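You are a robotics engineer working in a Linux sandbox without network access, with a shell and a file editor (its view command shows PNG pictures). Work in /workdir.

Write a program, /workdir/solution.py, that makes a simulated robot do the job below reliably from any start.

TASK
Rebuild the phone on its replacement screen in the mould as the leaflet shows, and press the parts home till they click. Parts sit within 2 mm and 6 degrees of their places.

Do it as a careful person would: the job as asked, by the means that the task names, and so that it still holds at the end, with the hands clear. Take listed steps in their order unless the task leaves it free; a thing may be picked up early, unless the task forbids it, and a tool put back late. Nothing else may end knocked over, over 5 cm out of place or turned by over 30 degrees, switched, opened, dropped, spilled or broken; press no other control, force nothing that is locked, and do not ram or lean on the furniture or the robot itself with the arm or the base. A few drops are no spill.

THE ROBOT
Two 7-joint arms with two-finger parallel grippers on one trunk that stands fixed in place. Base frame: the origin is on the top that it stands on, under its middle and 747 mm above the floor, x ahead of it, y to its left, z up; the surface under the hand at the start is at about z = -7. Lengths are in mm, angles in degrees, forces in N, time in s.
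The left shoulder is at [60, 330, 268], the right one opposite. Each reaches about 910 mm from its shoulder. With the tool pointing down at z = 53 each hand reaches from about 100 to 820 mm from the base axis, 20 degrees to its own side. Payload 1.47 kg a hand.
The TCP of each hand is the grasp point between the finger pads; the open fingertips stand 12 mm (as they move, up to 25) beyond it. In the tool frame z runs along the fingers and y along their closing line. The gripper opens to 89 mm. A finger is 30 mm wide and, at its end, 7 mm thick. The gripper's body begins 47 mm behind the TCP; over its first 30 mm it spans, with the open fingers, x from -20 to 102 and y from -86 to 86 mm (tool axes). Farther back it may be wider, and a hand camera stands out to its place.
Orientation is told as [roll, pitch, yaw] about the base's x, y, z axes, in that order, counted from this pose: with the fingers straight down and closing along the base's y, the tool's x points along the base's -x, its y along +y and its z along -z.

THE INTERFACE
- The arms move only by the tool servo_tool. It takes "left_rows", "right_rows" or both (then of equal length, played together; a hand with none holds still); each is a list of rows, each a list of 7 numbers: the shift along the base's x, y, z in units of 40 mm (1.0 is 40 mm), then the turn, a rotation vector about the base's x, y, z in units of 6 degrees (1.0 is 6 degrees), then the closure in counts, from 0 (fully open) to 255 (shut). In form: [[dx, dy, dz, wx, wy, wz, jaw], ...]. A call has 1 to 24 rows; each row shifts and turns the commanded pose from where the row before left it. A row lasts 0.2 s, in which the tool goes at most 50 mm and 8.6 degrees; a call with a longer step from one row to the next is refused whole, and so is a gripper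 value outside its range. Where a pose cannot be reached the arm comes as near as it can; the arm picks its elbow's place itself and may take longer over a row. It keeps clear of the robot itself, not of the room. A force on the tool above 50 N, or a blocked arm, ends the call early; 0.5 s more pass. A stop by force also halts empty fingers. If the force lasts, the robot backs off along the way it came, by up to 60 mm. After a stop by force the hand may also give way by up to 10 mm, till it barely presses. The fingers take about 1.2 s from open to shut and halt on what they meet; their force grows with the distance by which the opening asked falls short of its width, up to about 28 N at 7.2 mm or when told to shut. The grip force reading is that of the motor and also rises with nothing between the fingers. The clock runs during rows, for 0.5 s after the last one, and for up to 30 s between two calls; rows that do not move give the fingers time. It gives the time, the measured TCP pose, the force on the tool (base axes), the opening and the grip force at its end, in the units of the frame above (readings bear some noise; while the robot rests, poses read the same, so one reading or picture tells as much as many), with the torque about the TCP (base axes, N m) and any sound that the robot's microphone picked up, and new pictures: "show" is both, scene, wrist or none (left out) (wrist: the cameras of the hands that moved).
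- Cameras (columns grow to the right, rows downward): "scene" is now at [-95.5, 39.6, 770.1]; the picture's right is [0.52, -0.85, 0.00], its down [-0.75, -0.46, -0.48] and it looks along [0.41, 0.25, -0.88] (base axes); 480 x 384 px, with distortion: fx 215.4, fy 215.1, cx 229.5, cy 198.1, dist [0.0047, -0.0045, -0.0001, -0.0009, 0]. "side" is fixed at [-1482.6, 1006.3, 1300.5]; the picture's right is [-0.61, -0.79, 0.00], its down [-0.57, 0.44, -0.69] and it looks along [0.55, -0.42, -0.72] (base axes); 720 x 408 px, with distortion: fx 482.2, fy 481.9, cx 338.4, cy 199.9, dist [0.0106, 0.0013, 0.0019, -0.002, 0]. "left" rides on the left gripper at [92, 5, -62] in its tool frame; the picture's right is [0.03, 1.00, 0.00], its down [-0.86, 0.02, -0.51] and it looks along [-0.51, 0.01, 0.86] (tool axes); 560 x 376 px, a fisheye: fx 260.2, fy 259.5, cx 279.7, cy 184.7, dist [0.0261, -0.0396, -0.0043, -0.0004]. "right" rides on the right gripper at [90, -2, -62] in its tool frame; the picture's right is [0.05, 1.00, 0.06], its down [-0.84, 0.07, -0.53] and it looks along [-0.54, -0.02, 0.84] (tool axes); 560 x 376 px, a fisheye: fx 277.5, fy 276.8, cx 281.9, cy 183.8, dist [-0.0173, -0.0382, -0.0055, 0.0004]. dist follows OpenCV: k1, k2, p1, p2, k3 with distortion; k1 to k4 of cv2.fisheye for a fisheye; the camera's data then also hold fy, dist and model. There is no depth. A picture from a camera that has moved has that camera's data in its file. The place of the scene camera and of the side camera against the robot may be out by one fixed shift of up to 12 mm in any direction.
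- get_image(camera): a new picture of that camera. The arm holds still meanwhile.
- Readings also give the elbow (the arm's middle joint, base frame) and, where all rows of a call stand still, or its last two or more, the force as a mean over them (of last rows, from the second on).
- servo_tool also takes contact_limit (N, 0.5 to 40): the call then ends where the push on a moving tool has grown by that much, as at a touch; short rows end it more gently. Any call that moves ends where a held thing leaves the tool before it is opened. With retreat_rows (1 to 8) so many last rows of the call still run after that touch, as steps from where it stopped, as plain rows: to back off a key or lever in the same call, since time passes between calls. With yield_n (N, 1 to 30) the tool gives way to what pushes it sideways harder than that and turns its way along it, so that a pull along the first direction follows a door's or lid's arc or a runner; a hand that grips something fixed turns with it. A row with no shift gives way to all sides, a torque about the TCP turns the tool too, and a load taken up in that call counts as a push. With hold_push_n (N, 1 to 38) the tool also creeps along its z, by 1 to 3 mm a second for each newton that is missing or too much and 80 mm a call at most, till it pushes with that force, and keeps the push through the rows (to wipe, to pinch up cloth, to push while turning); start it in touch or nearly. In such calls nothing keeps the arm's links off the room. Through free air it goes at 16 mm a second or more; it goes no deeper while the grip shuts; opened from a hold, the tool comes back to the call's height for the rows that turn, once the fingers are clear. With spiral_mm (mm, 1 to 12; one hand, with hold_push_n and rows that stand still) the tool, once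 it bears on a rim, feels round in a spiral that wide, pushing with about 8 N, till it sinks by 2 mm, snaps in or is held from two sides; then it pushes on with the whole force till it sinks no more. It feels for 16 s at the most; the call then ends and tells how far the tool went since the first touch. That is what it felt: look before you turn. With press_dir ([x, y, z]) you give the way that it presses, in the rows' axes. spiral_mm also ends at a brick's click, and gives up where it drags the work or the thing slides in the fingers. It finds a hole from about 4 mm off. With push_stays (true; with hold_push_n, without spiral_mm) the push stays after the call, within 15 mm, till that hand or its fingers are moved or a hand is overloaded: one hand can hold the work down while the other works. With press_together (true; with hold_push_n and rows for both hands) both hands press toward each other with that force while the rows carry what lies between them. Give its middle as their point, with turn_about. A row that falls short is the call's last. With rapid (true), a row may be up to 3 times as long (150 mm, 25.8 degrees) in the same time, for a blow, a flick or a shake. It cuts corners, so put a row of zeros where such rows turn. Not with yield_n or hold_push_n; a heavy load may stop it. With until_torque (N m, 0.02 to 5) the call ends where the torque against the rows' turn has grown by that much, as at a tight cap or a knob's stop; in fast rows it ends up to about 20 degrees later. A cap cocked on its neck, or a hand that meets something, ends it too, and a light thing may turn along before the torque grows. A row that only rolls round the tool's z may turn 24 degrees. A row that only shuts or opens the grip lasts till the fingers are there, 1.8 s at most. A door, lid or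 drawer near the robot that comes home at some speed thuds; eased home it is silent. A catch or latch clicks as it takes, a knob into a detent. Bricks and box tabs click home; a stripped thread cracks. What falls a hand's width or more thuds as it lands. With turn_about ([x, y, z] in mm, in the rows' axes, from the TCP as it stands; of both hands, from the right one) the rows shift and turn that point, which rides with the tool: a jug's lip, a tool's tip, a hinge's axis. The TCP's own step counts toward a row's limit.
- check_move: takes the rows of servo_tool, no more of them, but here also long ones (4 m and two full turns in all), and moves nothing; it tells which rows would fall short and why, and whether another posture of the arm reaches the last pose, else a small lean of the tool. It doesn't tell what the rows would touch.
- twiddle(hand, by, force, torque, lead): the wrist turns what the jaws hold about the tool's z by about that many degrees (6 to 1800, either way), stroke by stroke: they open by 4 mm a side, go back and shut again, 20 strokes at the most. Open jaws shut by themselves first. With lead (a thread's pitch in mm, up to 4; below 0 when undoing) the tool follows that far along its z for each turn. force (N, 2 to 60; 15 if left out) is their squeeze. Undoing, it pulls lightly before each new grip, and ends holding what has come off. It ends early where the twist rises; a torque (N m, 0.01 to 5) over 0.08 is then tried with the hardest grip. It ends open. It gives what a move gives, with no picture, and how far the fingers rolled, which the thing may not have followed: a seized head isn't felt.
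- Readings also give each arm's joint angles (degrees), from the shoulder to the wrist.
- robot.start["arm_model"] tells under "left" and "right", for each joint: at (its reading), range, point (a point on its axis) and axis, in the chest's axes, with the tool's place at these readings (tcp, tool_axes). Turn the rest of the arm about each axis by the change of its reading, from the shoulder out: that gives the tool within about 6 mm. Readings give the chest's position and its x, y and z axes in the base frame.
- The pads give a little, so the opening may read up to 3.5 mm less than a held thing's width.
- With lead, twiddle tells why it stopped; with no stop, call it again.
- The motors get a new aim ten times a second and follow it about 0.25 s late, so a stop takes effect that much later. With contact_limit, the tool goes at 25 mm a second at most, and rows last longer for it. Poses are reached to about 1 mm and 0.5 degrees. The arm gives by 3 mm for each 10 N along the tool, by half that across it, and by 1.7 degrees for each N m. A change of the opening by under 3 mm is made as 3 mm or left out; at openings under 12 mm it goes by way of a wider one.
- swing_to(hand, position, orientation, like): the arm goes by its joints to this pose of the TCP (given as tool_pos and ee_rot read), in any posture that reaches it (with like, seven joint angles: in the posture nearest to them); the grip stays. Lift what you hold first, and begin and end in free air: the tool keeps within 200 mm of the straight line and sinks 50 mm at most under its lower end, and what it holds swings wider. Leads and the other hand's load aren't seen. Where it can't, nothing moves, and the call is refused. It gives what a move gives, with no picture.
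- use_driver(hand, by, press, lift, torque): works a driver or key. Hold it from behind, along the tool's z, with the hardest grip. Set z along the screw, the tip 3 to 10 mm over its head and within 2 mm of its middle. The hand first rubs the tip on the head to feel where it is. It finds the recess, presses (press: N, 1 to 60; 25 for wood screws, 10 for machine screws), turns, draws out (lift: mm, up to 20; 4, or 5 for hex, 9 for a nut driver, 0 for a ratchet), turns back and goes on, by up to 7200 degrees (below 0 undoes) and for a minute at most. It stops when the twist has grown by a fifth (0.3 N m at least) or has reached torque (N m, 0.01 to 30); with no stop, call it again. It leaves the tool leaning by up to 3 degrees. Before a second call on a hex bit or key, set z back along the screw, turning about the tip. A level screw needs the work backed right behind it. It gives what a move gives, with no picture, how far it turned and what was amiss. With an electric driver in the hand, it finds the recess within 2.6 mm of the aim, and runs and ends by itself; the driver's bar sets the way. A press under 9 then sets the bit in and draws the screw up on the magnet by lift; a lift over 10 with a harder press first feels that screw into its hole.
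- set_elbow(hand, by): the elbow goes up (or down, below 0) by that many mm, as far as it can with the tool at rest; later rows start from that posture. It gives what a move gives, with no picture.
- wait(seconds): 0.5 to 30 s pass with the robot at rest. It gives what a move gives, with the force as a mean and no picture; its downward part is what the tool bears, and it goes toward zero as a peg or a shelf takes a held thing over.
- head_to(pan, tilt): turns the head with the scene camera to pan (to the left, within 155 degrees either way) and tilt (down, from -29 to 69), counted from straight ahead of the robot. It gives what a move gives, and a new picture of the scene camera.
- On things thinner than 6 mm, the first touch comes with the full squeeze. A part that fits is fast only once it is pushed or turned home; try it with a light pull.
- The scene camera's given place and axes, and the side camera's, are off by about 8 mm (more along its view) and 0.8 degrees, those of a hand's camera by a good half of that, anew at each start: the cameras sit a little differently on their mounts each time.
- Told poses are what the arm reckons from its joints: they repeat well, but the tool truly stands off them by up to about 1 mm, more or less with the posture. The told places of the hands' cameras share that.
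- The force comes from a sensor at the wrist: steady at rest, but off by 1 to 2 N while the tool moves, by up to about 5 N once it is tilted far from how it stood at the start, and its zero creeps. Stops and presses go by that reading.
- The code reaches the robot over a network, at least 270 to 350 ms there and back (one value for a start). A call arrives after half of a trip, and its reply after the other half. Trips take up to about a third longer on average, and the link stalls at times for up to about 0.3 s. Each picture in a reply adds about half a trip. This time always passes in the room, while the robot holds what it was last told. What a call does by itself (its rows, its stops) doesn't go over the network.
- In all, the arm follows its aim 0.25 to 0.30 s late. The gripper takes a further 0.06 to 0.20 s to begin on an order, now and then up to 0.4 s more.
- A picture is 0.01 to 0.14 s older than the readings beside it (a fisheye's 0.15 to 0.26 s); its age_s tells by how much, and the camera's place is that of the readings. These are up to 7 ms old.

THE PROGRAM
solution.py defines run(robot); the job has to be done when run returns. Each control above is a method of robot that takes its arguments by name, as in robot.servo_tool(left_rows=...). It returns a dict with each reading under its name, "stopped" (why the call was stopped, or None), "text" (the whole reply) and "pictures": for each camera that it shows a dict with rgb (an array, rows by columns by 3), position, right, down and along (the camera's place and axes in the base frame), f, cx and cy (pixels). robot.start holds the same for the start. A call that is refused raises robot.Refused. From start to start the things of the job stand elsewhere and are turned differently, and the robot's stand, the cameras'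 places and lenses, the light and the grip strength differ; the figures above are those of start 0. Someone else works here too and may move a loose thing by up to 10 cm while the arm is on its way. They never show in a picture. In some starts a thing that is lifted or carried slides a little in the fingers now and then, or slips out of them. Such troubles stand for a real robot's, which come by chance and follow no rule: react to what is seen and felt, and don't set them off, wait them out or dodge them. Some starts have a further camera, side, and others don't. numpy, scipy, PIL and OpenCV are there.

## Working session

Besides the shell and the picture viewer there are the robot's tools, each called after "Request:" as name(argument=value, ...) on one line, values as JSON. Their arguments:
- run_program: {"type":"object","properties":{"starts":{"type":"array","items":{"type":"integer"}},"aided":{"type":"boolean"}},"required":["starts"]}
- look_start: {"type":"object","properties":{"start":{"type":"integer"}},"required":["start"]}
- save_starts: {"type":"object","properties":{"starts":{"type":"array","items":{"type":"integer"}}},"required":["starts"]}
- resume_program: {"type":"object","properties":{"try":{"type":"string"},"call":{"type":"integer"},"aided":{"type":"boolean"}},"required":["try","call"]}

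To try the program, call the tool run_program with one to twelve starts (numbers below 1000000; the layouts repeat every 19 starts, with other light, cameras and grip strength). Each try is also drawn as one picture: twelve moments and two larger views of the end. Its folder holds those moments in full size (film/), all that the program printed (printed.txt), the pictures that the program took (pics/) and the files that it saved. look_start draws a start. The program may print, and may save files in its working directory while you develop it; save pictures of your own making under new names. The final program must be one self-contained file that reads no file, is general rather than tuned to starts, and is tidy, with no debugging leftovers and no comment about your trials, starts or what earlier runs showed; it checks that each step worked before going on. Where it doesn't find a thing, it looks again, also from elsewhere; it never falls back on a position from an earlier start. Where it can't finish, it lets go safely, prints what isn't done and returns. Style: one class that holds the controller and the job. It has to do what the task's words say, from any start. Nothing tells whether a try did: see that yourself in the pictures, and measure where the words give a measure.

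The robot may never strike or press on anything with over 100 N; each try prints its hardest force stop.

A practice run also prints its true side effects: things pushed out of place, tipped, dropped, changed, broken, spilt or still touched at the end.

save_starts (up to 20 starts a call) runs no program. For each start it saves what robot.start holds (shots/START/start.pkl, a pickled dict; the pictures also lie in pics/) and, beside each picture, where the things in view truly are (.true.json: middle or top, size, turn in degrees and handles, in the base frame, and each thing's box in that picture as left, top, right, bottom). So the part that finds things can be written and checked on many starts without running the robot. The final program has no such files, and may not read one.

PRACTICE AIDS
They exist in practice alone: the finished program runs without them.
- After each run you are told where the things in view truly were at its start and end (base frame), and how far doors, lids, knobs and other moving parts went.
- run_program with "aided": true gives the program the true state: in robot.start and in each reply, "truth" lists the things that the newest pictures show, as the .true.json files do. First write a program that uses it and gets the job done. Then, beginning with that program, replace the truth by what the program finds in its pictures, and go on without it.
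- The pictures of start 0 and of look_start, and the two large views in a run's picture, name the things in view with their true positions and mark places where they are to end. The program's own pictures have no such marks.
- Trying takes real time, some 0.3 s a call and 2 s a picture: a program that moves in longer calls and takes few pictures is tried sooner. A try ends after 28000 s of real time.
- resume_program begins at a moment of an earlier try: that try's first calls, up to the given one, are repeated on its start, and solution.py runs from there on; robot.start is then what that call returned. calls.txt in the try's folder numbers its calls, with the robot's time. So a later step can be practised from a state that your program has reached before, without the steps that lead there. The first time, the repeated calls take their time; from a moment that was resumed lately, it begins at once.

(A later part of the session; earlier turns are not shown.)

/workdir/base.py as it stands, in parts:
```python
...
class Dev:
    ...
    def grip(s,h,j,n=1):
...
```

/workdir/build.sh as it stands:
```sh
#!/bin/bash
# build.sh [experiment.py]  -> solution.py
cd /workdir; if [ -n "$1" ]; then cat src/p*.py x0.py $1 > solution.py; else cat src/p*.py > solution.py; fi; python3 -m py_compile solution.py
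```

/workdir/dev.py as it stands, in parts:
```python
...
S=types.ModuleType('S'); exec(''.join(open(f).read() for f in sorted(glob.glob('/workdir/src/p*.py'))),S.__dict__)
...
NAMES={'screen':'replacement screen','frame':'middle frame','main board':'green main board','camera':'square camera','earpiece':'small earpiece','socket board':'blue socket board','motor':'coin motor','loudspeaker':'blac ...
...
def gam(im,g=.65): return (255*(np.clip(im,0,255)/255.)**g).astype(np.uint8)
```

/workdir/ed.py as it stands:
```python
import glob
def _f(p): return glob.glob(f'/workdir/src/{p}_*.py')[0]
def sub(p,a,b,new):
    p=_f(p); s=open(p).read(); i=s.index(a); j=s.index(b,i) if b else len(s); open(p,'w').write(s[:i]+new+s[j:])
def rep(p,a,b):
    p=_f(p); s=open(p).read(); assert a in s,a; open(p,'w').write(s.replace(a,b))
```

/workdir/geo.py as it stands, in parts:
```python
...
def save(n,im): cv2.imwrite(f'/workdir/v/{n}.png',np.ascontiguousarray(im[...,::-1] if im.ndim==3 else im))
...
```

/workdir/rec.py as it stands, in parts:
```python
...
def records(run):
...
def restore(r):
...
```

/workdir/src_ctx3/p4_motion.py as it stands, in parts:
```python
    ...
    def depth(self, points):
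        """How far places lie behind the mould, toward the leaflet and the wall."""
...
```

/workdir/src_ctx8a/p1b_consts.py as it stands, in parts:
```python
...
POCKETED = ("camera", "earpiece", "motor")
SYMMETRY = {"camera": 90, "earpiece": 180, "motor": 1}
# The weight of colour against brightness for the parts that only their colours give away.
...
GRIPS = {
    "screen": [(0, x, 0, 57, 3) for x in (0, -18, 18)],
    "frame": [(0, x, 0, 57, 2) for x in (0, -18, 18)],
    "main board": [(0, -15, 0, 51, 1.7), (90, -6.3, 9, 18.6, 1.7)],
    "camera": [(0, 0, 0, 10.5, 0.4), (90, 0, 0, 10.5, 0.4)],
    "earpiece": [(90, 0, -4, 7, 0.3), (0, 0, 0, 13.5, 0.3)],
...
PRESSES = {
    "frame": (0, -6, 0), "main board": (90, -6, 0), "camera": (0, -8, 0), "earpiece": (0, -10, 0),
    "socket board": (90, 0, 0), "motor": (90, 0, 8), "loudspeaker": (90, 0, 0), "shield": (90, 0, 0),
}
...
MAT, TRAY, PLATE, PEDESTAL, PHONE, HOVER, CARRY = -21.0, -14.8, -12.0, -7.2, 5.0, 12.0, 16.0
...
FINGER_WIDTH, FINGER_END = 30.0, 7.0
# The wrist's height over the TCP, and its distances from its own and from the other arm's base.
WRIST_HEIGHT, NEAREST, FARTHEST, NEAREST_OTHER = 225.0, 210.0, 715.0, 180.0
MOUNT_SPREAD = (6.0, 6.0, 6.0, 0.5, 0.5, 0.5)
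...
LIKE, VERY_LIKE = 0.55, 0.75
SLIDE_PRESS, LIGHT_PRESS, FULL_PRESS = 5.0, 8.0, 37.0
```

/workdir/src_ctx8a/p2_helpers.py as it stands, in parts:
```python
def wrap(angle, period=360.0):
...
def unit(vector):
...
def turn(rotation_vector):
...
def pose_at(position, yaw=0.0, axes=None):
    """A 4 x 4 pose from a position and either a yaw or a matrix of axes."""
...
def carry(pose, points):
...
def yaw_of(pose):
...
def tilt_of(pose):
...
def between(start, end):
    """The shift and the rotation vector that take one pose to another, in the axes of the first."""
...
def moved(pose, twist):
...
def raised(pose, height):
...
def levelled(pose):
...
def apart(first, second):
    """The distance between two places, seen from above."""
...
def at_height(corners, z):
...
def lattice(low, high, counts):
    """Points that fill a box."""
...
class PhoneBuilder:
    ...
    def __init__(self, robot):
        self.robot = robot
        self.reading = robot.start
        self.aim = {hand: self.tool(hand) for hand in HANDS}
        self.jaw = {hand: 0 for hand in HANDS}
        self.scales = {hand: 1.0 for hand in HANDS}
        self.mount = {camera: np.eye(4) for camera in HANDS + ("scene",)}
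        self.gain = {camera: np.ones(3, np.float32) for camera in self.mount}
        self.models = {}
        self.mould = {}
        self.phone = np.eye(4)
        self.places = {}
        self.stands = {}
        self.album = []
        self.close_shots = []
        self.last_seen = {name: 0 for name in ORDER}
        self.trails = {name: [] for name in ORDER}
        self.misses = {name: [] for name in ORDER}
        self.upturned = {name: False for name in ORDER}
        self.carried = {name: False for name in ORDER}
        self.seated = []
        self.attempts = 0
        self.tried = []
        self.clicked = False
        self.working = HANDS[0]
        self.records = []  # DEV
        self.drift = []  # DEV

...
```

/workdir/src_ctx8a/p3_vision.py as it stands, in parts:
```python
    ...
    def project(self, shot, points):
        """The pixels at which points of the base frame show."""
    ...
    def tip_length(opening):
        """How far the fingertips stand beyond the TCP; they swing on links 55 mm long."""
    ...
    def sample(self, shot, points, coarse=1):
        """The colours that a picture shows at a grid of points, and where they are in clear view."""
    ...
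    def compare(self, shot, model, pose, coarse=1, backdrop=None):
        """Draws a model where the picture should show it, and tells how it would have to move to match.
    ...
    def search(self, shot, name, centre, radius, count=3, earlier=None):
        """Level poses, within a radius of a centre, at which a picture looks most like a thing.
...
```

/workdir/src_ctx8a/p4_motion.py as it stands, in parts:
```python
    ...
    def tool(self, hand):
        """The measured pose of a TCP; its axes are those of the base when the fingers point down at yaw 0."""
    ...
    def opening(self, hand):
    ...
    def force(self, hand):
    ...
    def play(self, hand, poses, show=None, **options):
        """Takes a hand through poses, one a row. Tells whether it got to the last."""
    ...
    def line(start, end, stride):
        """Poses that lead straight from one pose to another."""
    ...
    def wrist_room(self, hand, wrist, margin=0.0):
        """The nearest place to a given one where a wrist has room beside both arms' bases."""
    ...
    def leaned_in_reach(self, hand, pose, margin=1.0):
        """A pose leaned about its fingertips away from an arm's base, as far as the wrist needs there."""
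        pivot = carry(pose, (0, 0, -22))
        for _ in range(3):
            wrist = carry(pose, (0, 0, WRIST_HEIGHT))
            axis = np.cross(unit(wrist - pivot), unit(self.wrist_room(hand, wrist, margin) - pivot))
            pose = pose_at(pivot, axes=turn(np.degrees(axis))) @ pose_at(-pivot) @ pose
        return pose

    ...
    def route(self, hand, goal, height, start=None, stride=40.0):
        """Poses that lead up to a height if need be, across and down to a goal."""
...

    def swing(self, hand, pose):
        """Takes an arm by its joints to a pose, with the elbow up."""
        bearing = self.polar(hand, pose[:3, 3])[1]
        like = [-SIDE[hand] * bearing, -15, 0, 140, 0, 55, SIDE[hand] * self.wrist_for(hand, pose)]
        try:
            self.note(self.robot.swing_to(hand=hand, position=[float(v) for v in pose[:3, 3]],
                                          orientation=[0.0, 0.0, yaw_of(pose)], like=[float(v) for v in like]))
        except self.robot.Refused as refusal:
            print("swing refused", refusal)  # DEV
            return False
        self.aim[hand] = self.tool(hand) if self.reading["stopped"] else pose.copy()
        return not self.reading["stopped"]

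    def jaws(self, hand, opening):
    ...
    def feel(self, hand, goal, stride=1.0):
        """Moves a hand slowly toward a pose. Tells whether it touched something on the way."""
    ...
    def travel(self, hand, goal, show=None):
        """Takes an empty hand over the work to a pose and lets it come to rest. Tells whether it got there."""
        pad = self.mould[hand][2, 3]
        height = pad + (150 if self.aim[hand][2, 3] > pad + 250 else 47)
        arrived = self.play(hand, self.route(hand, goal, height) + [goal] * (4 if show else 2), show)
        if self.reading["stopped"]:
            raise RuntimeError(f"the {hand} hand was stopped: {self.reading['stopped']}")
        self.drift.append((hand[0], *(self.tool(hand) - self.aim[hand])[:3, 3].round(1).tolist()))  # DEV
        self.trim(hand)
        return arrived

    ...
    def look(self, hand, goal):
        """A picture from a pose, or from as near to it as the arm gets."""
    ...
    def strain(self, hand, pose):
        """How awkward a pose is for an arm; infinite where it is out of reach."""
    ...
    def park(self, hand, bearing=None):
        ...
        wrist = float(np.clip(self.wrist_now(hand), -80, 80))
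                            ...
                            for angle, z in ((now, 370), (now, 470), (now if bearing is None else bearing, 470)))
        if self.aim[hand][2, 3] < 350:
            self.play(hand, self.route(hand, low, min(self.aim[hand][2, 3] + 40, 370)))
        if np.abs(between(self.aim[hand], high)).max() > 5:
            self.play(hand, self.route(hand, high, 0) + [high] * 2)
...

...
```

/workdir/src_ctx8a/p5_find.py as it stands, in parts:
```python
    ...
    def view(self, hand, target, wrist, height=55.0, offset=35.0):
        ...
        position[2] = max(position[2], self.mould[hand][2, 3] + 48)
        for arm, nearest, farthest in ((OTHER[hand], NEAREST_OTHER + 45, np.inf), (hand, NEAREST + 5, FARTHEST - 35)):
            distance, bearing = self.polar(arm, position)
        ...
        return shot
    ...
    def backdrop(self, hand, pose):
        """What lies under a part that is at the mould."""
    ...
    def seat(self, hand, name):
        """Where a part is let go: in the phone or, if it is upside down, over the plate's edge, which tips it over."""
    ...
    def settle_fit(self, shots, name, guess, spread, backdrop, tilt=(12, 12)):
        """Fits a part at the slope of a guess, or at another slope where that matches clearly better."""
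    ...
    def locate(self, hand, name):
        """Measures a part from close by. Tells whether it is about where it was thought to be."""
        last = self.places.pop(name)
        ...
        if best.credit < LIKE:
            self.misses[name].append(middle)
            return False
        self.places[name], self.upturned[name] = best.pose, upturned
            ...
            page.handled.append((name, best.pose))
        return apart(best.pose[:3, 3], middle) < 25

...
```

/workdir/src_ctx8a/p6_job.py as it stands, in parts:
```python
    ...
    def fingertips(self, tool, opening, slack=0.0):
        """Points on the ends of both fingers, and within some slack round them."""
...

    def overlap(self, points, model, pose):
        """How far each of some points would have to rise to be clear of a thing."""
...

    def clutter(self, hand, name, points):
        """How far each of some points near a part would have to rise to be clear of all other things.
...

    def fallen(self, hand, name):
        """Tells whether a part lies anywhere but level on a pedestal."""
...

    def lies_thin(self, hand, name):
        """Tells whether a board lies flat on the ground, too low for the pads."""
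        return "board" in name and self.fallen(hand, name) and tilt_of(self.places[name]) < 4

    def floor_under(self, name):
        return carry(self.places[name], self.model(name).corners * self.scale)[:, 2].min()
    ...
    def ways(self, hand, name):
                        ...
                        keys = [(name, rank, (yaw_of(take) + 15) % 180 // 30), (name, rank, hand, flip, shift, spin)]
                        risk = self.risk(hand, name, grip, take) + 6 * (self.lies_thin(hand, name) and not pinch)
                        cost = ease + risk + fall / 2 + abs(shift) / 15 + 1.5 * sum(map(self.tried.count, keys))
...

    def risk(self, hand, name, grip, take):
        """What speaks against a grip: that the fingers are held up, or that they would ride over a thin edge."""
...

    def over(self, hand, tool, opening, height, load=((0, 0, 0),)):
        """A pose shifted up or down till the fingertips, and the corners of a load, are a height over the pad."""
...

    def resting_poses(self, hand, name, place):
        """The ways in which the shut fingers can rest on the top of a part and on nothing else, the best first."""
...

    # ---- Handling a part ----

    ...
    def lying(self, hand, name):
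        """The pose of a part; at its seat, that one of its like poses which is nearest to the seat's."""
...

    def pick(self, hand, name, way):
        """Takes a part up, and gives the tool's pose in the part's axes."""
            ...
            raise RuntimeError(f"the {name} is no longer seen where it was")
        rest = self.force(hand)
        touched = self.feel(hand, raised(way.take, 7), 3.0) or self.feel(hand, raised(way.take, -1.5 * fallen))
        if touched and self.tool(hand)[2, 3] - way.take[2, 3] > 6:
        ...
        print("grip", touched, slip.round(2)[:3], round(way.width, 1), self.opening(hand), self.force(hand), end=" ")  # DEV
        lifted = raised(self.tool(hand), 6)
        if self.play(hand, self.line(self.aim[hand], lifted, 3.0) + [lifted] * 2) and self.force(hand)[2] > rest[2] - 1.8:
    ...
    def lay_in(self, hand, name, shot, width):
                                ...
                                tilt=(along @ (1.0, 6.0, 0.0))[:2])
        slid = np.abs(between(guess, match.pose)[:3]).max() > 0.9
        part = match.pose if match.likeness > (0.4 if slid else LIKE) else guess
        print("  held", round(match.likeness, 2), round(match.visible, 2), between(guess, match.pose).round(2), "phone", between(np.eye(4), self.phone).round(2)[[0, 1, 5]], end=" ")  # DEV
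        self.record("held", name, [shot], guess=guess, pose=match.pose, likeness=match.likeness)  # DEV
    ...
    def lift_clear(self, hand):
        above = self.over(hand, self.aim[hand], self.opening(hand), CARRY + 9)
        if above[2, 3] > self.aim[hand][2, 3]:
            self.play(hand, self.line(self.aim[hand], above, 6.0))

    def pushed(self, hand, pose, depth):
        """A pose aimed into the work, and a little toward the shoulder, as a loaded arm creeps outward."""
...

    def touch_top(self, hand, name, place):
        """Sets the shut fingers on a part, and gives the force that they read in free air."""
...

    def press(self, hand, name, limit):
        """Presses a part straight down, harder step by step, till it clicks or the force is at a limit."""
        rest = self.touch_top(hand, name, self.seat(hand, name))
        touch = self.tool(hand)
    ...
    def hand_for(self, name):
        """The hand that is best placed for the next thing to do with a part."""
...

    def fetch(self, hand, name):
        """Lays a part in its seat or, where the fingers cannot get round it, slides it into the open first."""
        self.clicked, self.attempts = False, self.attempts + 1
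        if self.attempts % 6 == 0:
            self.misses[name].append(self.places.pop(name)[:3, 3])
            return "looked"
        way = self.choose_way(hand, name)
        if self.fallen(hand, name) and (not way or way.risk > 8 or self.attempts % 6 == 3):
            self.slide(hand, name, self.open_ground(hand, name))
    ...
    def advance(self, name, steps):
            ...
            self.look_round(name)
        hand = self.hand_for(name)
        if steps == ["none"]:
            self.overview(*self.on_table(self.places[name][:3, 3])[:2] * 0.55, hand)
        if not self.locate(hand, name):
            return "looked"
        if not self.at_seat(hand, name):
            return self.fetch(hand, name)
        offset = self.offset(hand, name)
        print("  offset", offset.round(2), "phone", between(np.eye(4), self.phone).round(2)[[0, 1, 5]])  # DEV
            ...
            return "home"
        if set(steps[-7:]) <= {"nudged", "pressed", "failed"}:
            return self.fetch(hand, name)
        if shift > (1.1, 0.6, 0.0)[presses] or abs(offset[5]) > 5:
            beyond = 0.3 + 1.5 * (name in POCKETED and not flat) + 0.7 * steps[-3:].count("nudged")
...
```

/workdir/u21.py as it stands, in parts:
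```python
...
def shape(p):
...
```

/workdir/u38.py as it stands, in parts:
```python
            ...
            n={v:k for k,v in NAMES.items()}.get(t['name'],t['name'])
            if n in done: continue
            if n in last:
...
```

```bash
cd /workdir && sed -i "s/if n in done: continue/if n in done or 'carton' in n: continue/" u38.py && python3 u38.py 042 036 | cut -c1-250; cat > u39.py <<'EOF'
import glob,re,sys,numpy as np
A=[]
for f in sorted(glob.glob('runs/04[2-9]*/log.txt')+glob.glob('runs/038*/log.txt')):
    s=open(f).read()
    for m in re.finditer(r'  way (\w+) \((.*?)\) \S+ risk \S+ r (\d+) \d+\n  last look[^\n]*?(?:\n.*?)??grip (\w+) \[(.*?)\]',s):
        A.append([int(m[3]),m[4]=='True',*map(float,m[5].split())])
A=np.array(A)
for lo,hi in ((0,190),(190,215),(215,240),(240,300),(300,450),(450,600),(600,800)):
  for t in (0,1):
    a=A[(A[:,0]>=lo)&(A[:,0]<hi)&(A[:,1]==t)]
    if len(a): print(lo,hi,t,len(a),'lat rms %.2f max %.2f  z mean %.2f sd %.2f'%(np.sqrt((a[:,2:4]**2).sum(1).mean()),np.hypot(a[:,2],a[:,3]).max(),a[:,4].mean(),a[:,4].std()))
EOF
python3 u39.py
```

```text
042_start58 
042_start61 
042_start62 
042_start64 after scre: cover 4mm -1deg; after shie: compon 20mm 5deg; after shie: compon 16mm 2deg; after shie: compon 11mm 2deg; after shie: compon 11mm 2deg; after shie: compon 9mm 1deg
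042_start65 
042_start67 after moto: shield 3mm -6deg
042_start68 
042_start69 
042_start71 
042_start74 
036_start0 
036_start13 
036_start18 after main: batter 3mm 0deg
036_start2 
036_start3 after shie: cover 4mm -1deg
036_start9 
['battery', 'camera', 'component rest', 'cover', 'earpiece', 'frame', 'leaflet', 'loudspeaker', 'main board', 'motor', 'screen', 'shell rest', 'shield', 'socket board']
0 190 0 13 lat rms 0.64 max 1.72  z mean 0.23 sd 0.40
0 190 1 6 lat rms 1.14 max 2.33  z mean 3.15 sd 0.64
190 215 0 9 lat rms 0.63 max 0.98  z mean 0.05 sd 0.58
190 215 1 6 lat rms 1.40 max 1.87  z mean 4.63 sd 2.36
215 240 0 12 lat rms 0.54 max 0.92  z mean 0.19 sd 0.51
215 240 1 4 lat rms 0.88 max 1.19  z mean 1.47 sd 0.67
240 300 0 25 lat rms 0.49 max 0.86  z mean 0.12 sd 0.57
240 300 1 11 lat rms 1.35 max 3.84  z mean 2.99 sd 1.06
300 450 0 39 lat rms 0.56 max 1.17  z mean 0.18 sd 0.51
300 450 1 35 lat rms 1.19 max 2.99  z mean 2.68 sd 1.11
450 600 0 25 lat rms 0.49 max 1.07  z mean -0.12 sd 0.60
450 600 1 13 lat rms 2.34 max 4.29  z mean 3.52 sd 1.29
600 800 0 17 lat rms 0.44 max 0.81  z mean 0.13 sd 0.40
600 800 1 1 lat rms 0.72 max 0.72  z mean 3.43 sd 0.00
```

```bash
cd /workdir
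cat > /tmp/e1.py <<'EOF'
import sys; sys.path.insert(0,'/workdir')
from ed import *
rep('p1b','715.0, 180.0','715.0, 202.0')
rep('p5','NEAREST_OTHER + 45','NEAREST_OTHER + 25')
sub('p6','    def clutter(','    def fallen(','''    def neighbours(self, hand, name, points):
        """How far each of some points near a part would have to rise to be clear of the mould and the other parts."""
        place = self.places[name]
        things = [(self.model(other), pose) for other, pose in self.places.items()
                  if other != name and apart(pose[:3, 3], place[:3, 3]) < 130]
        things += [self.backdrop(hand, place)] if self.backdrop(hand, place) else []
        return np.max([np.zeros(len(points))] + [self.overlap(points, *thing) for thing in things], axis=0)

    def clutter(self, hand, name, points):
        """The same with the dark trays and their pale pedestals, as the last close pictures show them."""
        rises, pad = [self.neighbours(hand, name, points)], self.mould[hand][2, 3]

        def within(thing, pose, margin):
            local = carry(np.linalg.inv(levelled(pose)), points)[:, :2]
            return (np.abs(local) < self.model(thing).corners.max(0)[:2] * self.scale + margin).all(1)

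        bare = ~within("mould", self.mould[hand], 3) & ~within(name, self.places[name], 1.5)
        at_stand = np.any([within(other, stand, 35) for other, stand in self.stands.items()], axis=0)
        for level, darkest, palest, where in ((TRAY, 25, 90, bare), (PEDESTAL, 78, 255, bare & at_stand)):
            for shot in self.close_shots:
                (seen,), (clear,) = self.sample(shot, at_height(points[:, :2], pad + level)[None], 2)
                where = where & (np.ptp(seen, axis=1) < 15) & (darkest < seen[:, 1]) & (seen[:, 1] < palest)
            rises.append((pad + level - points[:, 2]) * where * bool(self.close_shots))
        return np.max(rises, axis=0)

''')
rep('p6','(seen,), (clear,) = self.sample(shot, at_height(points[:, :2], pad + level)[None], 2)','seen = self.sample(shot, at_height(points[:, :2], pad + level)[None], 2)[0][0]')
sub('p6','    def lies_thin(','    def floor_under(','''    def lies_thin(self, hand, name):
        """Tells whether a board or a sheet lies flat on the ground, too low for the pads."""
        return name in THIN and self.fallen(hand, name) and tilt_of(self.places[name]) < 4

''')
rep('p1b','SYMMETRY = ','THIN = ("main board", "socket board", "shield")\nSYMMETRY = ')
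rep('p6','risk = self.risk(hand, name, grip, take) + 6 * (self.lies_thin(hand, name) and not pinch)','risk = self.risk(hand, name, grip, take, pinch)')
sub('p6','    def risk(','    def over(','''    def risk(self, hand, name, grip, take, pinch):
        """What speaks against a grip: that the fingers are held up, so that they would ride over the part's edge."""
        width, fallen = grip[3] * self.scale, self.fallen(hand, name)
        tips, faces = self.fingertips(take, width, 5.0), self.pad_edges(take, width)
        held_up = max(np.sort(self.clutter(hand, name, tips))[-4] - fallen,
                      self.neighbours(hand, name, faces).max() - 1,
                      (self.floor_under(name) - tips[:, 2].min()) * fallen)
        depths = np.split(self.overlap(faces, self.model(name), self.places[name]) - max(held_up, 0), 2)
        bite = min(np.percentile(depth[depth > 0], 70) + 1.5 * pinch if depth.max() > 0.5 else 0 for depth in depths)
        crosswise = (grip != GRIPS[name][0] and not fallen) * (4 if name in THIN else 1)
        return 3 * max(2.7 - bite, 0) + width / 25 * (bite < 2.6) + 4 * (bite < 1.8) + crosswise

''')
rep('p6','    def overlap(','''    def pad_edges(self, tool, width):
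        """Points along both fingertips, just within the width that they close on."""
        reach, z = FINGER_WIDTH / 2, -self.tip_length(width)
        edge = np.linspace((-reach, width / 2 - 1.5, z), (reach, width / 2 - 1.5, z), 21)
        return carry(tool, np.r_[edge, edge * (1, -1, 1)])

    def overlap(''')
sub('p6','    def resting_poses(','    # ---- Handling','''    def rear_spot(self, name, place, bearing):
        """The spot just behind the top edge of a part from which it can be pushed toward a bearing."""
        model = self.model(name)
        middle = place @ pose_at(model.boxes[0].mean(0) * (1, 1, 0) * self.scale, bearing - yaw_of(place))
        lane = lattice((-70, -FINGER_END, 0), (0, FINGER_END, 0), (141, 7, 1))
        heights = self.overlap(carry(middle, lane), model, place)
        rear = np.argmin(lane[:, 0] * (heights > 0))
        return carry(middle, (lane[rear, 0] - 2.2, 0, heights[rear] - 1))

    def resting_poses(self, hand, name, place, bearing=None):
        """The ways in which the shut fingers can rest on a part and on nothing else, the best first.

        To push it toward a bearing they may lean on its rear edge, like a wedge, instead of on its top.
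        """
        yaw, x, y = PRESSES.get(name, (0, 0, 0))
        model, at_seat, found = self.model(name), self.at_seat(self.working, name), []
        top = carry(place, np.r_[model.boxes[0].mean(0)[:2], model.corners[:, 2].max()] * self.scale)
        styles = [(top, yaw_of(place) + yaw + 90 * quarter, 0 if at_seat else 18, quarter % 2) for quarter in range(4)]
        if bearing is not None and (name in POCKETED or not at_seat):
            rear = self.rear_spot(name, place, bearing)
            gain = 12 if abs(self.floor_under(name) - self.mould[hand][2, 3] - TRAY) < 2.5 else 4
            styles += [(rear, bearing + 180, WEDGE, -gain), (rear, bearing, -WEDGE, 1 - gain)]
        for number, (spot, heading, pitch, cost) in enumerate(styles):
            middle = carry(place, (x * self.scale, y * self.scale, 0)) if number in (0, 2) else spot
            pose = moved(pose_at(middle, heading), (0, 0, 0, 0, pitch, 0))
            for _ in range(3):
                pose = self.leaned_in_reach(hand, pose, 7.0)
                tips = self.fingertips(pose, 0)
                lowest = tips[tips[:, 2] < tips[:, 2].min() + 0.3].mean(0)
                pose[:3, 3] += (spot - lowest) * ((1, 1, 1) if tilt_of(pose) > 1.5 else (0, 0, 1))
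            key = (name, "rest", hand, number)
            rubbing = self.clutter(hand, name, self.fingertips(pose, 0, 0.5)).max()
            cost += self.strain(hand, pose) + 3 * min(rubbing, 6) + 3 * self.tried.count(key)
            found.append(SimpleNamespace(pose=pose, cost=cost, key=key, wedge=number > 3))
        return sorted(found, key=lambda way: way.cost)

    def open_ground(self, hand, name):
        """A pose near a hemmed-in part to which it can be slid, with more room for the fingers."""
        place, corners = levelled(self.places[name]), self.model(name).corners * self.scale
        floor = raised(place, self.floor_under(name) + 2 - place[2, 3])
        body, room = (carry(floor, lattice(corners.min(0) - margin, corners.max(0) + margin, (15, 15, 1)) * (1, 1, 0))
                      for margin in (0, 14))
        options = []
        for bearing in range(0, 360, 30):
            key = (name, "slide", bearing // 60)
            effort = self.resting_poses(hand, name, self.places[name], bearing)[0].cost / 3 + 2 * self.tried.count(key)
            for distance in (10, 17, 25):
                step = turn([0, 0, bearing]) @ (distance, 0, 0)
                goal = place[:3, 3] + step
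                blocked = [np.mean(self.clutter(hand, name, points) > 0)
                           for points in (body + step / 2, body + step, room + step)]
                cost = (effort + np.dot(blocked, (30, 30, 10)) + apart(goal, self.wrist_room(hand, goal)) / 10
                        + (distance + apart(goal, self.seat(hand, name)[:3, 3])) / 50)
                options.append((cost, key, pose_at(step) @ place))
        _, key, goal = min(options, key=lambda option: option[0])
        self.tried.append(key)
        return goal

''')
rep('p1b','SLIDE_PRESS, LIGHT','WEDGE = 25.0\nSLIDE_PRESS, LIGHT')
sub('p6','        rest = self.force(hand)\n        touched = self.feel(hand, raised(way.take, 7)','        lifted = raised(self.tool(hand), 6)','''        rest, bottom = self.force(hand), raised(way.take, -1.5 * fallen)
        beneath, beside = (self.neighbours(hand, name, points).max()
                           for points in (self.pad_edges(bottom, way.width), self.fingertips(bottom, opening)))
        if fallen and beneath > beside + 1.5:
            bottom = raised(bottom, beneath - 0.5)
        touched = self.feel(hand, raised(way.take, 7), 3.0) or self.feel(hand, bottom)
        if touched and self.tool(hand)[2, 3] - way.take[2, 3] > 6:
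            raise RuntimeError(f"something is in the way of the {name}")
        if touched and self.lies_thin(hand, name):
            self.play(hand, [self.pushed(hand, self.tool(hand), 1.0)] * 2)
        self.close_on(hand, way.width)
        if not touched and self.opening(hand) > way.width + 1.2:
            print("regrip", self.opening(hand), end=" ")  # DEV
            self.jaws(hand, opening)
            self.play(hand, [raised(self.aim[hand], max(GRIPS[name][0][4], 1.2))] * 3)
            self.close_on(hand, way.width)
        slip, self.carried[name] = between(way.take, self.tool(hand)), True
        print("grip", touched, slip.round(2)[:3], round(way.width, 1), self.opening(hand), self.force(hand), end=" ")  # DEV
''')
rep('p6','    def pick(self','''    def close_on(self, hand, width):
        """Closes the fingers gently on a part; at full speed they would ride up over a thin edge."""
        for gap in (width + 1.3, width - 2.0) if width > 15 else (0,):
            self.jaws(hand, gap)

    def pick(self''')
rep('p6','''        slid = np.abs(between(guess, match.pose)[:3]).max() > 0.9
        part = match.pose if match.likeness > (0.4 if slid else LIKE) else guess
''','''        # One picture cannot tell a small part's slight slide in the fingers from its height in them.
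        slid = np.abs(between(guess, match.pose)[:3]).max() > (2.3 if name in POCKETED else 0.9)
        part = match.pose if match.likeness > (0.4 if slid else 1 if name in POCKETED else LIKE) else guess
''')
sub('p6','    def touch_top(','    def press(','''    def touch(self, hand, name, way):
        """Sets the shut fingers on a part, and gives the force that they read in free air."""
        self.tried.append(way.key)
        self.jaws(hand, 0)
        self.travel(hand, self.over(hand, way.pose, 0, CARRY + 2))
        rest = self.force(hand)
        if not (self.feel(hand, raised(way.pose, 6), 3.0) or self.feel(hand, raised(way.pose, -6))):
            raise RuntimeError(f"the fingers do not feel the {name}")
        self.spot = way.pose  # DEV
        print("  touch", way.key[2:], round(tilt_of(way.pose)), round(way.cost, 1), round(self.tool(hand)[2, 3] - way.pose[2, 3], 2), end=" ")  # DEV
        if self.tool(hand)[2, 3] - way.pose[2, 3] > 5 + tilt_of(self.places[name]) / 4:
            raise RuntimeError(f"something is in the way of the {name}")
        self.tried.pop()
        return rest

    def slide(self, hand, name, goal, beyond=0.0):
        """Slides a part to a pose, with the fingers resting on it and going on by some way beyond."""
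        place = self.lying(hand, name)
        ahead = unit(goal[:2, 3] - place[:2, 3])
        way = self.resting_poses(hand, name, place, np.degrees(np.arctan2(*ahead[::-1])))[0]
        self.touch(hand, name, way)
        start = self.tool(hand)
        if way.wedge:
            end = pose_at((*ahead * (apart(goal[:3, 3], place[:3, 3]) + max(beyond, 1.5)), 0)) @ start
            self.play(hand, self.line(start, end, 1.5) + [end] * 2, contact_limit=SLIDE_PRESS)
        else:
            end = self.pushed(hand, levelled(goal) @ np.linalg.inv(levelled(place)) @ start, 1.5)
            end[:3, 3] = *(end[:2, 3] + beyond * ahead), start[2, 3]
            self.play(hand, [start] * 3 + self.line(start, end, 1.5) + [end] * 2, hold_push_n=SLIDE_PRESS)
            self.aim[hand] = raised(self.tool(hand), -2)
        print("slid", between(start, end).round(1)[[0, 1, 5]], between(start, self.tool(hand)).round(1)[[0, 1, 2, 5]], self.force(hand))  # DEV
        self.lift_clear(hand)
        self.aim[hand] = self.tool(hand)
        self.places[name] = goal.copy()

''')
rep('p6','rest = self.touch_top(hand, name, self.seat(hand, name))','rest = self.touch(hand, name, self.resting_poses(hand, name, self.seat(hand, name))[0])')
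rep('p6','''    def fetch(self, hand, name):
        """Lays a part in its seat or, where the fingers cannot get round it, slides it into the open first."""
        self.clicked, self.attempts = False, self.attempts + 1
        if self.attempts % 6 == 0:
''','''    def fetch(self, hand, name, sure):
        """Lays a part in its seat or, where the fingers cannot get round it, slides it into the open first."""
        self.clicked, self.attempts = False, self.attempts + 1
        if self.attempts % 5 == 0 and not sure:
''')
rep('p6','if self.fallen(hand, name) and (not way or way.risk > 8 or self.attempts % 6 == 3):','hemmed_in = not way or way.risk > 10 or (way.risk > 4 and self.attempts % 4 == 0)\n        if hemmed_in and self.fallen(hand, name) and not self.at_seat(hand, name):')
rep('p6','''        hand = self.hand_for(name)
''','''        self.close_shots = []
        hand = self.hand_for(name)
''')
rep('p6','''        if not self.locate(hand, name):
            return "looked"
        if not self.at_seat(hand, name):
            return self.fetch(hand, name)
''','''        credit = self.locate(hand, name)
        if not credit:
            return "looked"
        if not self.at_seat(hand, name):
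            return self.fetch(hand, name, credit > 0.8)
''')
rep('p6','''        if set(steps[-7:]) <= {"nudged", "pressed", "failed"}:
            return self.fetch(hand, name)
''','''        if set(steps[-7:]) <= {"nudged", "pressed", "failed"} and not flat and name not in POCKETED:
            return self.fetch(hand, name, True)
''')
rep('p5','"""Measures a part from close by. Tells whether it is about where it was thought to be."""','"""Measures a part from close by. Gives its likeness, or 0 unless it is about where it was thought to be."""')
rep('p5','''            self.misses[name].append(middle)
            return False''','''            self.misses[name].append(middle)
            return 0.0''')
rep('p5','return apart(best.pose[:3, 3], middle) < 25','return best.credit * (apart(best.pose[:3, 3], middle) < 25)')
# back-off
rep('p6','''        if above[2, 3] > self.aim[hand][2, 3]:
            self.play(hand, self.line(self.aim[hand], above, 6.0))
''','''        if above[2, 3] > self.aim[hand][2, 3] and not self.play(hand, self.line(self.aim[hand], above, 6.0)):
            self.back_off(hand)
''')
rep('p4','''        if self.aim[hand][2, 3] < 350:
            self.play(hand, self.route(hand, low, min(self.aim[hand][2, 3] + 40, 370)))
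''','''        for _ in range(3):
            height = self.aim[hand][2, 3]
            if height < 350 and not self.play(hand, self.route(hand, low, min(height + 40, 370))):
                self.back_off(hand)
''')
rep('p4','    def swing(','''    def back_off(self, hand):
        """Leans a hand away from the arms' bases, where the robot holds it back for being too near, and lifts it."""
        free = self.leaned_in_reach(hand, raised(self.aim[hand], 3), 25.0)
        poses = self.line(self.aim[hand], free, 3.0) + self.line(free, raised(free, 30), 5.0)
        self.play(hand, poses, contact_limit=15.0)

    def swing(''')
rep('p4','''            raise RuntimeError(f"the {hand} hand was stopped: {self.reading['stopped']}")
''','''            raise RuntimeError(f"the {hand} hand was stopped: {self.reading['stopped']}")
        if not arrived:
            self.back_off(hand)
''')
EOF
python3 /tmp/e1.py && ./build.sh && python3 t6.py 8 11 13 17 18 7
```

```text
8 16s scre l 6: f9.1 t15 | [scre l q0 c2 t18] | fram l 6: f9.1 t15 | [fram l q0 c2 t18] | main l 9: f13.5 t13 | [main l q2 c2 t17] | came r 4: f5.6 t6 | earp r 4: p3 f3.3 t11 | [earp r q0 c2 t13] | sock l 7: f11.7 t14 | [sock l q2 c2 t18] | moto l 7: p-3 f7.1 t22 | [moto l q2 c3 t24] | loud l 6: f8.4 t14 | [loud l q2 c2 t18] | batt l 6: f8.4 t15 | [batt l q0 c2 t18] | shie l 6: f6.3 t14 | [shie l q2 c2 t17] | cove l 6: f9.1 t15 | [cove l q0 c2 t18]
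11 14s scre l 7: f8.5 t14 | [scre l q0 c2 t16] | fram l 7: f8.8 t14 | [fram l q2 c2 t16] | main l 9: f13.3 t12 | [main l q2 c2 t16] | came r 3: f5.5 t5 | earp r 4: p3 f3.2 t10 | sock l 7: f11.4 t12 | [sock l q2 c2 t17] | moto l 7: f9.3 t17 | [moto l q2 c3 t23] | loud l 6: f8.1 t12 | [loud l q2 c2 t17] | batt l 6: f8.1 t14 | [batt l q0 c2 t17] | shie l 5: f5.9 t13 | [shie l q2 c2 t16] | cove l 6: f8.5 t14 | [cove l q2 c2 t16]
13 17s scre l 10: g2 p12 f5.2 t16 | [scre l q2 c2 t20] | fram l 10: g2 p-9 f8 t15 | [fram l q2 c2 t20] | main l 8: f12.2 t12 | [main l q2 c2 t15] | came r 3: f5.3 t3 | earp r 4: p3 f3.7 t7 | sock l 10: f15.1 t19 | [sock l q2 c3 t24] | moto l 9: p-3 f6.7 t28 | [moto l q2 c5 t30] | loud l 8: g1 f6.7 t19 | [loud l q2 c3 t24] | batt l 7: f10.4 t17 | [batt l q0 c3 t21] | shie l 6: f5.6 t13 | [shie l q2 c2 t15] | cove l 9: g2 p9 f7.6 t15 | [cove l q2 c2 t20]
17 6s scre l 3: f3.1 t4 | fram l 3: f3.1 t4 | main r 3: f6.3 t1 | sock l 4: f7.7 t4 | loud l 3: f4.4 t4 | batt l 3: f3.5 t5 | shie r 2: f1.6 t1 | cove l 2: f3.1 t4
18 5s scre l 3: g1 p3 f0 t3 | main l 16: g1 p-24 f6.9 t24 | came l 11: p-24 r3 f5.3 t24 | batt l 5: p9 f2 t9 | shie l 16: g1 p-24 r-3 f5.9 t24 | cove r 4: g2 p-6 f0 t6
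7 6s scre l 2: g1 p-3 f0 t3 | moto r 6: p-12 f4.3 t12 | loud r 2: g1 f2.5 t0
```

```bash
cd /workdir && python3 rv.py 042_start74 camera | grep -v again | cut -c1-200; cat rv.py | head -40; grep survey runs/042_start74/log.txt | cut -c1-600
```

```text
21 locate camera l [301.6 527.5   8.4   0.   -0.   51.3] 0.0 ([254.0, -131.0, 14.0], 11.0, 98.0, 0)
28 locate camera l [259.8 207.2   0.5  -0.   -0.   41.5] 0.2 ([254.0, -131.0, 14.0], 11.0, 98.0, 0)
43 locate camera l [213.2 431.3  -0.2   1.   -2.7  52. ] 0.54 ([254.0, -131.0, 14.0], 11.0, 98.0, 0)
59 locate camera r [ 254.3 -130.7   10.9   -0.     0.     7.7] 0.91 ([254.0, -131.0, 14.0], 11.0, 98.0, 0)
60 pre camera r [ 254.4 -130.8   10.9   -0.     0.  -172.3] 0.67 ([254.0, -131.0, 14.0], 11.0, 98.0, 0)
61 held camera r [283.8 216.2  30.   -0.2   0.  -89.9] 0.74 ([284.0, 217.0, 33.0], 30.0, -180.0, 0)
62 locate camera r [283.6 216.5  22.7  -0.    0.  -49.8] 0.71 ([284.0, 216.0, 25.0], 23.0, 180.0, 0)
63 pre camera r [283.6 216.7  22.7  -0.   -0.  -49.9] 0.39 ([284.0, 216.0, 25.0], 23.0, 180.0, 0)
64 locate camera r [283.3 216.5  23.9  -0.    0.   -3.7] 0.74 ([284.0, 216.0, 25.0], 23.0, -179.0, 0)
65 locate camera r [283.8 216.3  22.   -0.   -0.   -3.7] 0.87 ([284.0, 216.0, 24.0], 21.0, -179.0, 0)
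# rv.py RUN  -> list records ; rv.py RUN half zoom ncol idx[:shot]... -> crops round the estimated pose
from rec import *
R=records(sys.argv[1])
if len(sys.argv)<4:
    for i,r in enumerate(R):
        if len(sys.argv)==3 and r['name']!=sys.argv[2]: continue
        t=[t for t in r['truth'] or [] if t['name']==NAMES.get(r['name'])]
        print(i,r['tag'],r['name'],r['hand'][0],pp(r['pose']).round(1) if r.get('pose') is not None else '',round(r.get('likeness',0),2),(t[0]['centre'],t[0]['foot_top_z'][0],t[0]['yaw'],t[0]['tilt']) if t else '')
    sys.exit()
half,z,nc=int(sys.argv[2]),float(sys.argv[3]),int(sys.argv[4]); ims=[]
for a in sys.argv[5:]:
    i,k=(list(map(int,a.split(':')))+[0])[:2]; r=R[i]; B,shots=restore(r); s=shots[k]; P=r['pose']
    c=B.project(s,P[:3,3]).round().astype(int); im=np.pad(gam(s.rgb),((half,half),(half,half),(0,0)))[c[1]:c[1]+2*half,c[0]:c[0]+2*half]
    im=cv2.resize(im,None,fx=z,fy=z,interpolation=cv2.INTER_CUBIC).copy()
    if os.environ.get('O'):
        sl=B.model(r['name']).slabs[0].corners; q=(B.project(s,S.carry(P,sl[:len(sl)//2]*B.scale))-c+half+.5)*z
        cv2.polylines(im,[q.round().astype(np.int32)],True,(255,0,0),1)
    ims.append(label(im,f"{a} {r['tag']}"))
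save('a',grid(ims,nc))
survey {'screen': (0.81, 291, 454, -173), 'frame': (0.81, 303, 541, 0), 'main board': (0.89, 344, -45, -98), 'camera': (0.55, 301, 526, 0), 'earpiece': (0.88, 256, -69, 84), 'socket board': (0.94, 258, 67, -75), 'motor': (0.94, 339, -150, 0), 'loudspeaker': (0.95, 254, 1, -128), 'battery': (0.93, 339, 50, 105), 'shield': (0.94, 338, -97, 75), 'cover': (0.77, 313, 629, 172)}
```

```bash
cd /workdir && python3 rv.py 042_start74 24 4 6 59:0 59:1 62:0 62:1 65:0 65:1 && cp v/a.png v/b.png && cat > u40.py <<'EOF'
# survey scores of a part at its true place, all runs
from rec import *
name=sys.argv[1]; ims=[]
for pat in sys.argv[2:]:
 for d in sorted(glob.glob(f'runs/{pat}*')):
  try: R=records(d[5:])
  except Exception: continue
  tb=(0,); fb=(0,); 
  for r in R:
    if r['tag']!='survey': continue
    B,(s,)=restore(r); t=[t for t in r['truth'] if t['name']==NAMES[name]]
    for p in B.search(s,name,r['centre'],164,4):
        ok=t and S.apart(t[0]['centre'],p.pose[:3,3])<8
        m=B.settle_fit([s],name,p.pose,(4,4,1,12),None)
        v=(round(p.score,2),round(m.credit,2))
        if ok: tb=max(tb,v)
        else: fb=max(fb,v)
    if t and S.apart(t[0]['centre'],r['centre'])<164 and d.endswith('74'):
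        c=B.project(s,np.array(t[0]['centre'])).round().astype(int); ims.append(cv2.resize(np.pad(gam(s.rgb),((24,24),(24,24),(0,0)))[c[1]:c[1]+48,c[0]:c[0]+48],None,fx=4,fy=4,interpolation=cv2.INTER_CUBIC)); print(c,s.clear[min(c[1],375),c[0]])
  print(d[5:],tb,fb,end='; ')
if ims:
  a=cv2.imread('v/b.png')[...,::-1]; b=np.hstack(ims); b=np.pad(b,((0,0),(0,a.shape[1]-b.shape[1]),(0,0))); save('a',np.vstack([a,b]))
EOF
python3 u40.py camera 042 038 036
```

```text
042_start58 (0.87, np.float64(0.91)) (0.48, np.float64(0.5)); 042_start61 (0.91, np.float64(0.94)) (0.57, np.float64(0.47)); 042_start62 (0.78, np.float64(0.93)) (0.51, np.float64(0.41)); 042_start64 (0.86, np.float64(0.79)) (0.53, np.float64(0.38)); 042_start65 (0,) (0,); 042_start67 (0.86, np.float64(0.94)) (0.55, np.float64(0.16)); 042_start68 (0,) (0,); 042_start69 (0.64, np.float64(0.86)) (0.5, np.float64(0.36)); 042_start71 (0.94, np.float64(0.95)) (0.58, np.float64(0.5)); [301 171] 1
042_start74 (0.44, np.float64(0.49)) (0.55, np.float64(0.3)); 038_start21 (0.83, np.float64(0.95)) (0.59, np.float64(0.56)); 038_start28 (0.93, np.float64(0.87)) (0.54, np.float64(0.64)); 038_start32 (0.91, np.float64(0.95)) (0.55, np.float64(0.43)); 038_start37 (0.71, np.float64(0.91)) (0.59, np.float64(0.29)); 036_start0 (0.91, np.float64(0.9)) (0.56, np.float64(0.48)); 036_start13 (0.92, np.float64(0.92)) (0.71, np.float64(0.84)); 036_start18 (0.77, np.float64(0.89)) (0.54, np.float64(0.31)); 036_start2 (0.88, np.float64(0.81)) (0.78, np.float64(0.72)); 036_start3 (0.84, np.float64(0.82)) (0.52, np.float64(0.36)); 036_start9 (0.92, np.float64(0.88)) (0.51, np.float64(0.29)); 
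```

View /workdir/v/a.png

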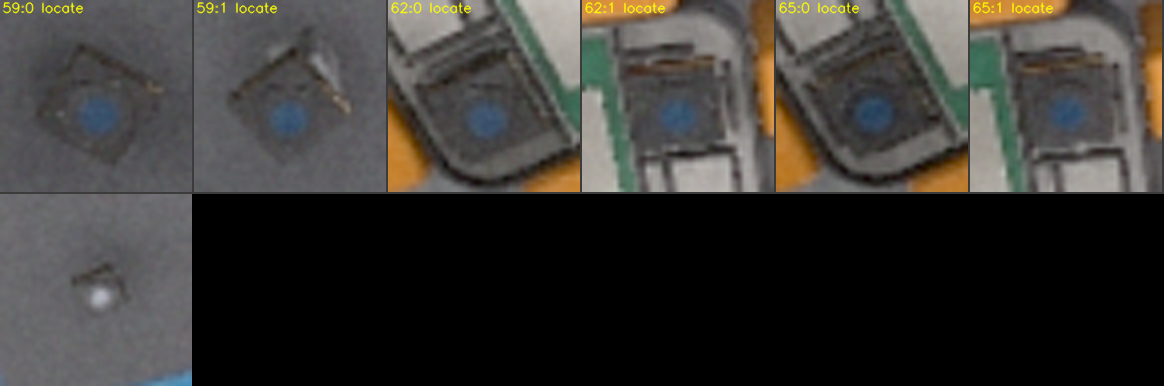

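```bash
cd /workdir && cat rec.py | head -40; cat > u41.py <<'EOF'
# camera fits at the seat from several starts
from rec import *
for a in sys.argv[1:]:
    run,i=a.split('#'); r=records(run)[int(i)]; B,shots=restore(r); h=r['hand']; B.working=h
    seat=B.seat(h,'camera'); t=[t for t in r['truth'] if t['name']==NAMES['camera']][0]
    print(a,'true z',round(t['foot_top_z'][0]-seat[2,3],1),'yaw',round(S.wrap(t['yaw']-S.yaw_of(seat),90)))
    for dz,yaw in ((0,0),(1,0),(2,0),(3,0),(1,45),(2,45)):
        m=B.settle_fit(shots,'camera',seat@S.pose_at((0,0,dz),yaw),(4,4,4,15),B.backdrop(h,seat))
        mod=B.model('camera'); mod.vivid=2.0; l2=[B.compare(s,mod,m.pose,1,B.backdrop(h,seat)) for s in shots]; mod.vivid=10.
        print('  ',dz,yaw,S.between(seat,m.pose).round(1),round(m.credit,2),[round(x.likeness,2) for x in m.matches],[round(x.likeness,2) for x in l2],[round(x.cost) for x in l2])
EOF
python3 u41.py 042_start74#62 042_start74#65
```

```text
from dev import *
_G=pickle.load(open('/workdir/gains.pkl','rb'))
def records(run):
    d=sorted(glob.glob(f'/workdir/runs/{run}*'))[0]; R=pickle.load(open(d+'/records.pkl','rb'))
    idx={}
    for f in sorted(glob.glob(d+'/pics/*.json')):
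        if 'true' not in f: idx.setdefault(tuple(np.round(json.load(open(f))['position'],1)),[]).append(f[:-5]+'.png')
    keys=list(idx); K=np.array(keys)
    for r in R:
        r['dir']=d; r.setdefault('gain',_G.get((run,r['hand']),np.ones(3)))
        for s in r['shots']:
            dd=np.linalg.norm(K-np.array(s['lens']['position']),axis=1); s['files']=[f for k in np.flatnonzero(dd<0.3) for f in idx[keys[k]]]
    return R
_B=fake(9)
def restore(r):
    B=_B; h=r['hand']; B.mount[h]=r['mount'].copy(); B.scales={k:r['scale'] for k in S.HANDS}; B.mould={k:r['mould'].copy() for k in S.HANDS}; B.phone=r['phone'].copy(); B.seated=list(r['seated']); B.working=h; B.upturned={n:bool(r.get("upturned")) and n==r["name"] for n in S.ORDER}; B.gain[h]=np.float32(r['gain'])
    shots=[]
    for s in r['shots']:
        for f in s['files']:
            rgb=cv2.imread(f)[...,::-1]
            if int(rgb.sum())==s['total']: break
        else: raise KeyError('picture missing')
        shots.append(B.make_shot(h,dict(s['lens'],rgb=rgb.copy()),s['tool'],s['opening']))
    return B,shots
042_start74#62 true z 2.1 yaw 0
   0 0 [-0.1 -0.5  3.  -0.  -0.   1.1] 0.66 [0.88, 0.45] [0.59, 0.31] [776, 3571]
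   1 0 [-0.2 -0.6  3.2 -0.   0.   0.8] 0.62 [0.88, 0.36] [0.59, 0.28] [788, 3465]
   2 0 [-0.2 -0.7  3.4 -0.   0.   0.8] 0.57 [0.88, 0.26] [0.59, 0.28] [805, 3222]
   3 0 [-0.2 -0.8  3.5  0.2 -1.4 -0.2] 0.55 [0.89, 0.2] [0.59, 0.27] [763, 3108]
   1 45 [-0.3 -0.3  1.8 -0.  -0.  39.3] 0.7 [0.74, 0.67] [0.41, 0.57] [1545, 2409]
   2 45 [-0.5 -0.4  2.3 -0.  -0.  37. ] 0.66 [0.76, 0.56] [0.41, 0.47] [1549, 3060]
042_start74#65 true z -0.0 yaw 1
   0 0 [0.  0.3 0.9 0.  0.  0.5] 0.88 [0.85, 0.91] [0.6, 0.82] [1056, 1099]
   1 0 [0.  0.3 0.9 0.  0.  0.2] 0.88 [0.85, 0.91] [0.6, 0.82] [1044, 1080]
   2 0 [ 0.   0.2  1.1  0.  -0.  -2.6] 0.86 [0.85, 0.86] [0.61, 0.75] [991, 1508]
   3 0 [-0.3 -0.6  2.9 -0.   0.  -0.8] 0.5 [0.84, 0.17] [0.61, 0.14] [982, 3570]
   1 45 [-0.2 -0.1  1.4 -0.   0.  47.6] 0.68 [0.76, 0.6] [0.5, 0.49] [1475, 2370]
   2 45 [-0.2 -0.1  1.3 -0.  -0.  45. ] 0.68 [0.77, 0.59] [0.5, 0.5] [1487, 2275]
```

```bash
cd /workdir && cat > u42.py <<'EOF'
import glob,re,sys,collections,numpy as np
D=collections.defaultdict(list)
for pat in sys.argv[1:]:
 for f in sorted(glob.glob(f'runs/{pat}*/log.txt')):
    if '042_start61' in f: continue
    for m in re.finditer(r' locate ([a-z ]+) (left|right) +\[(.*?)\].*\n(  offset|  way)',open(f).read()):
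        D[m[1],m[4].strip()].append(max(float(x) for x in m[3].split(',') if 'u' not in x))
for k,v in D.items(): print(k,np.round(sorted(v)[:5],2),np.median(v).round(2))
EOF
python3 u42.py 042
```

```text
('screen', 'way') [0.83 0.84 0.85 0.86 0.86] 0.86
('screen', 'offset') [0.78 0.78 0.82 0.83 0.84] 0.84
('frame', 'way') [0.85 0.86 0.86 0.88 0.88] 0.88
('frame', 'offset') [0.83 0.83 0.85 0.87 0.87] 0.87
('main board', 'way') [0.84 0.85 0.85 0.86 0.86] 0.86
('main board', 'offset') [0.77 0.78 0.78 0.81 0.81] 0.84
('camera', 'way') [0.71 0.89 0.89 0.9  0.91] 0.9
('camera', 'offset') [0.74 0.79 0.84 0.86 0.87] 0.88
('earpiece', 'way') [0.89 0.91 0.92 0.93 0.94] 0.93
('earpiece', 'offset') [0.82 0.85 0.85 0.87 0.87] 0.89
('socket board', 'way') [0.85 0.86 0.88 0.9  0.9 ] 0.9
('socket board', 'offset') [0.85 0.87 0.87 0.87 0.87] 0.88
('motor', 'way') [0.9  0.91 0.91 0.92 0.93] 0.92
('motor', 'offset') [0.72 0.73 0.75 0.76 0.76] 0.85
('loudspeaker', 'way') [0.86 0.88 0.89 0.91 0.92] 0.91
('loudspeaker', 'offset') [0.77 0.78 0.79 0.8  0.8 ] 0.83
('battery', 'way') [0.77 0.83 0.83 0.84 0.84] 0.84
('battery', 'offset') [0.72 0.72 0.73 0.74 0.74] 0.74
('shield', 'way') [0.78 0.79 0.81 0.82 0.82] 0.91
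('shield', 'offset') [0.71 0.73 0.73 0.75 0.76] 0.76
('cover', 'way') [0.7  0.72 0.77 0.8  0.88] 0.8
('cover', 'offset') [0.69 0.75 0.76 0.77 0.77] 0.8
```

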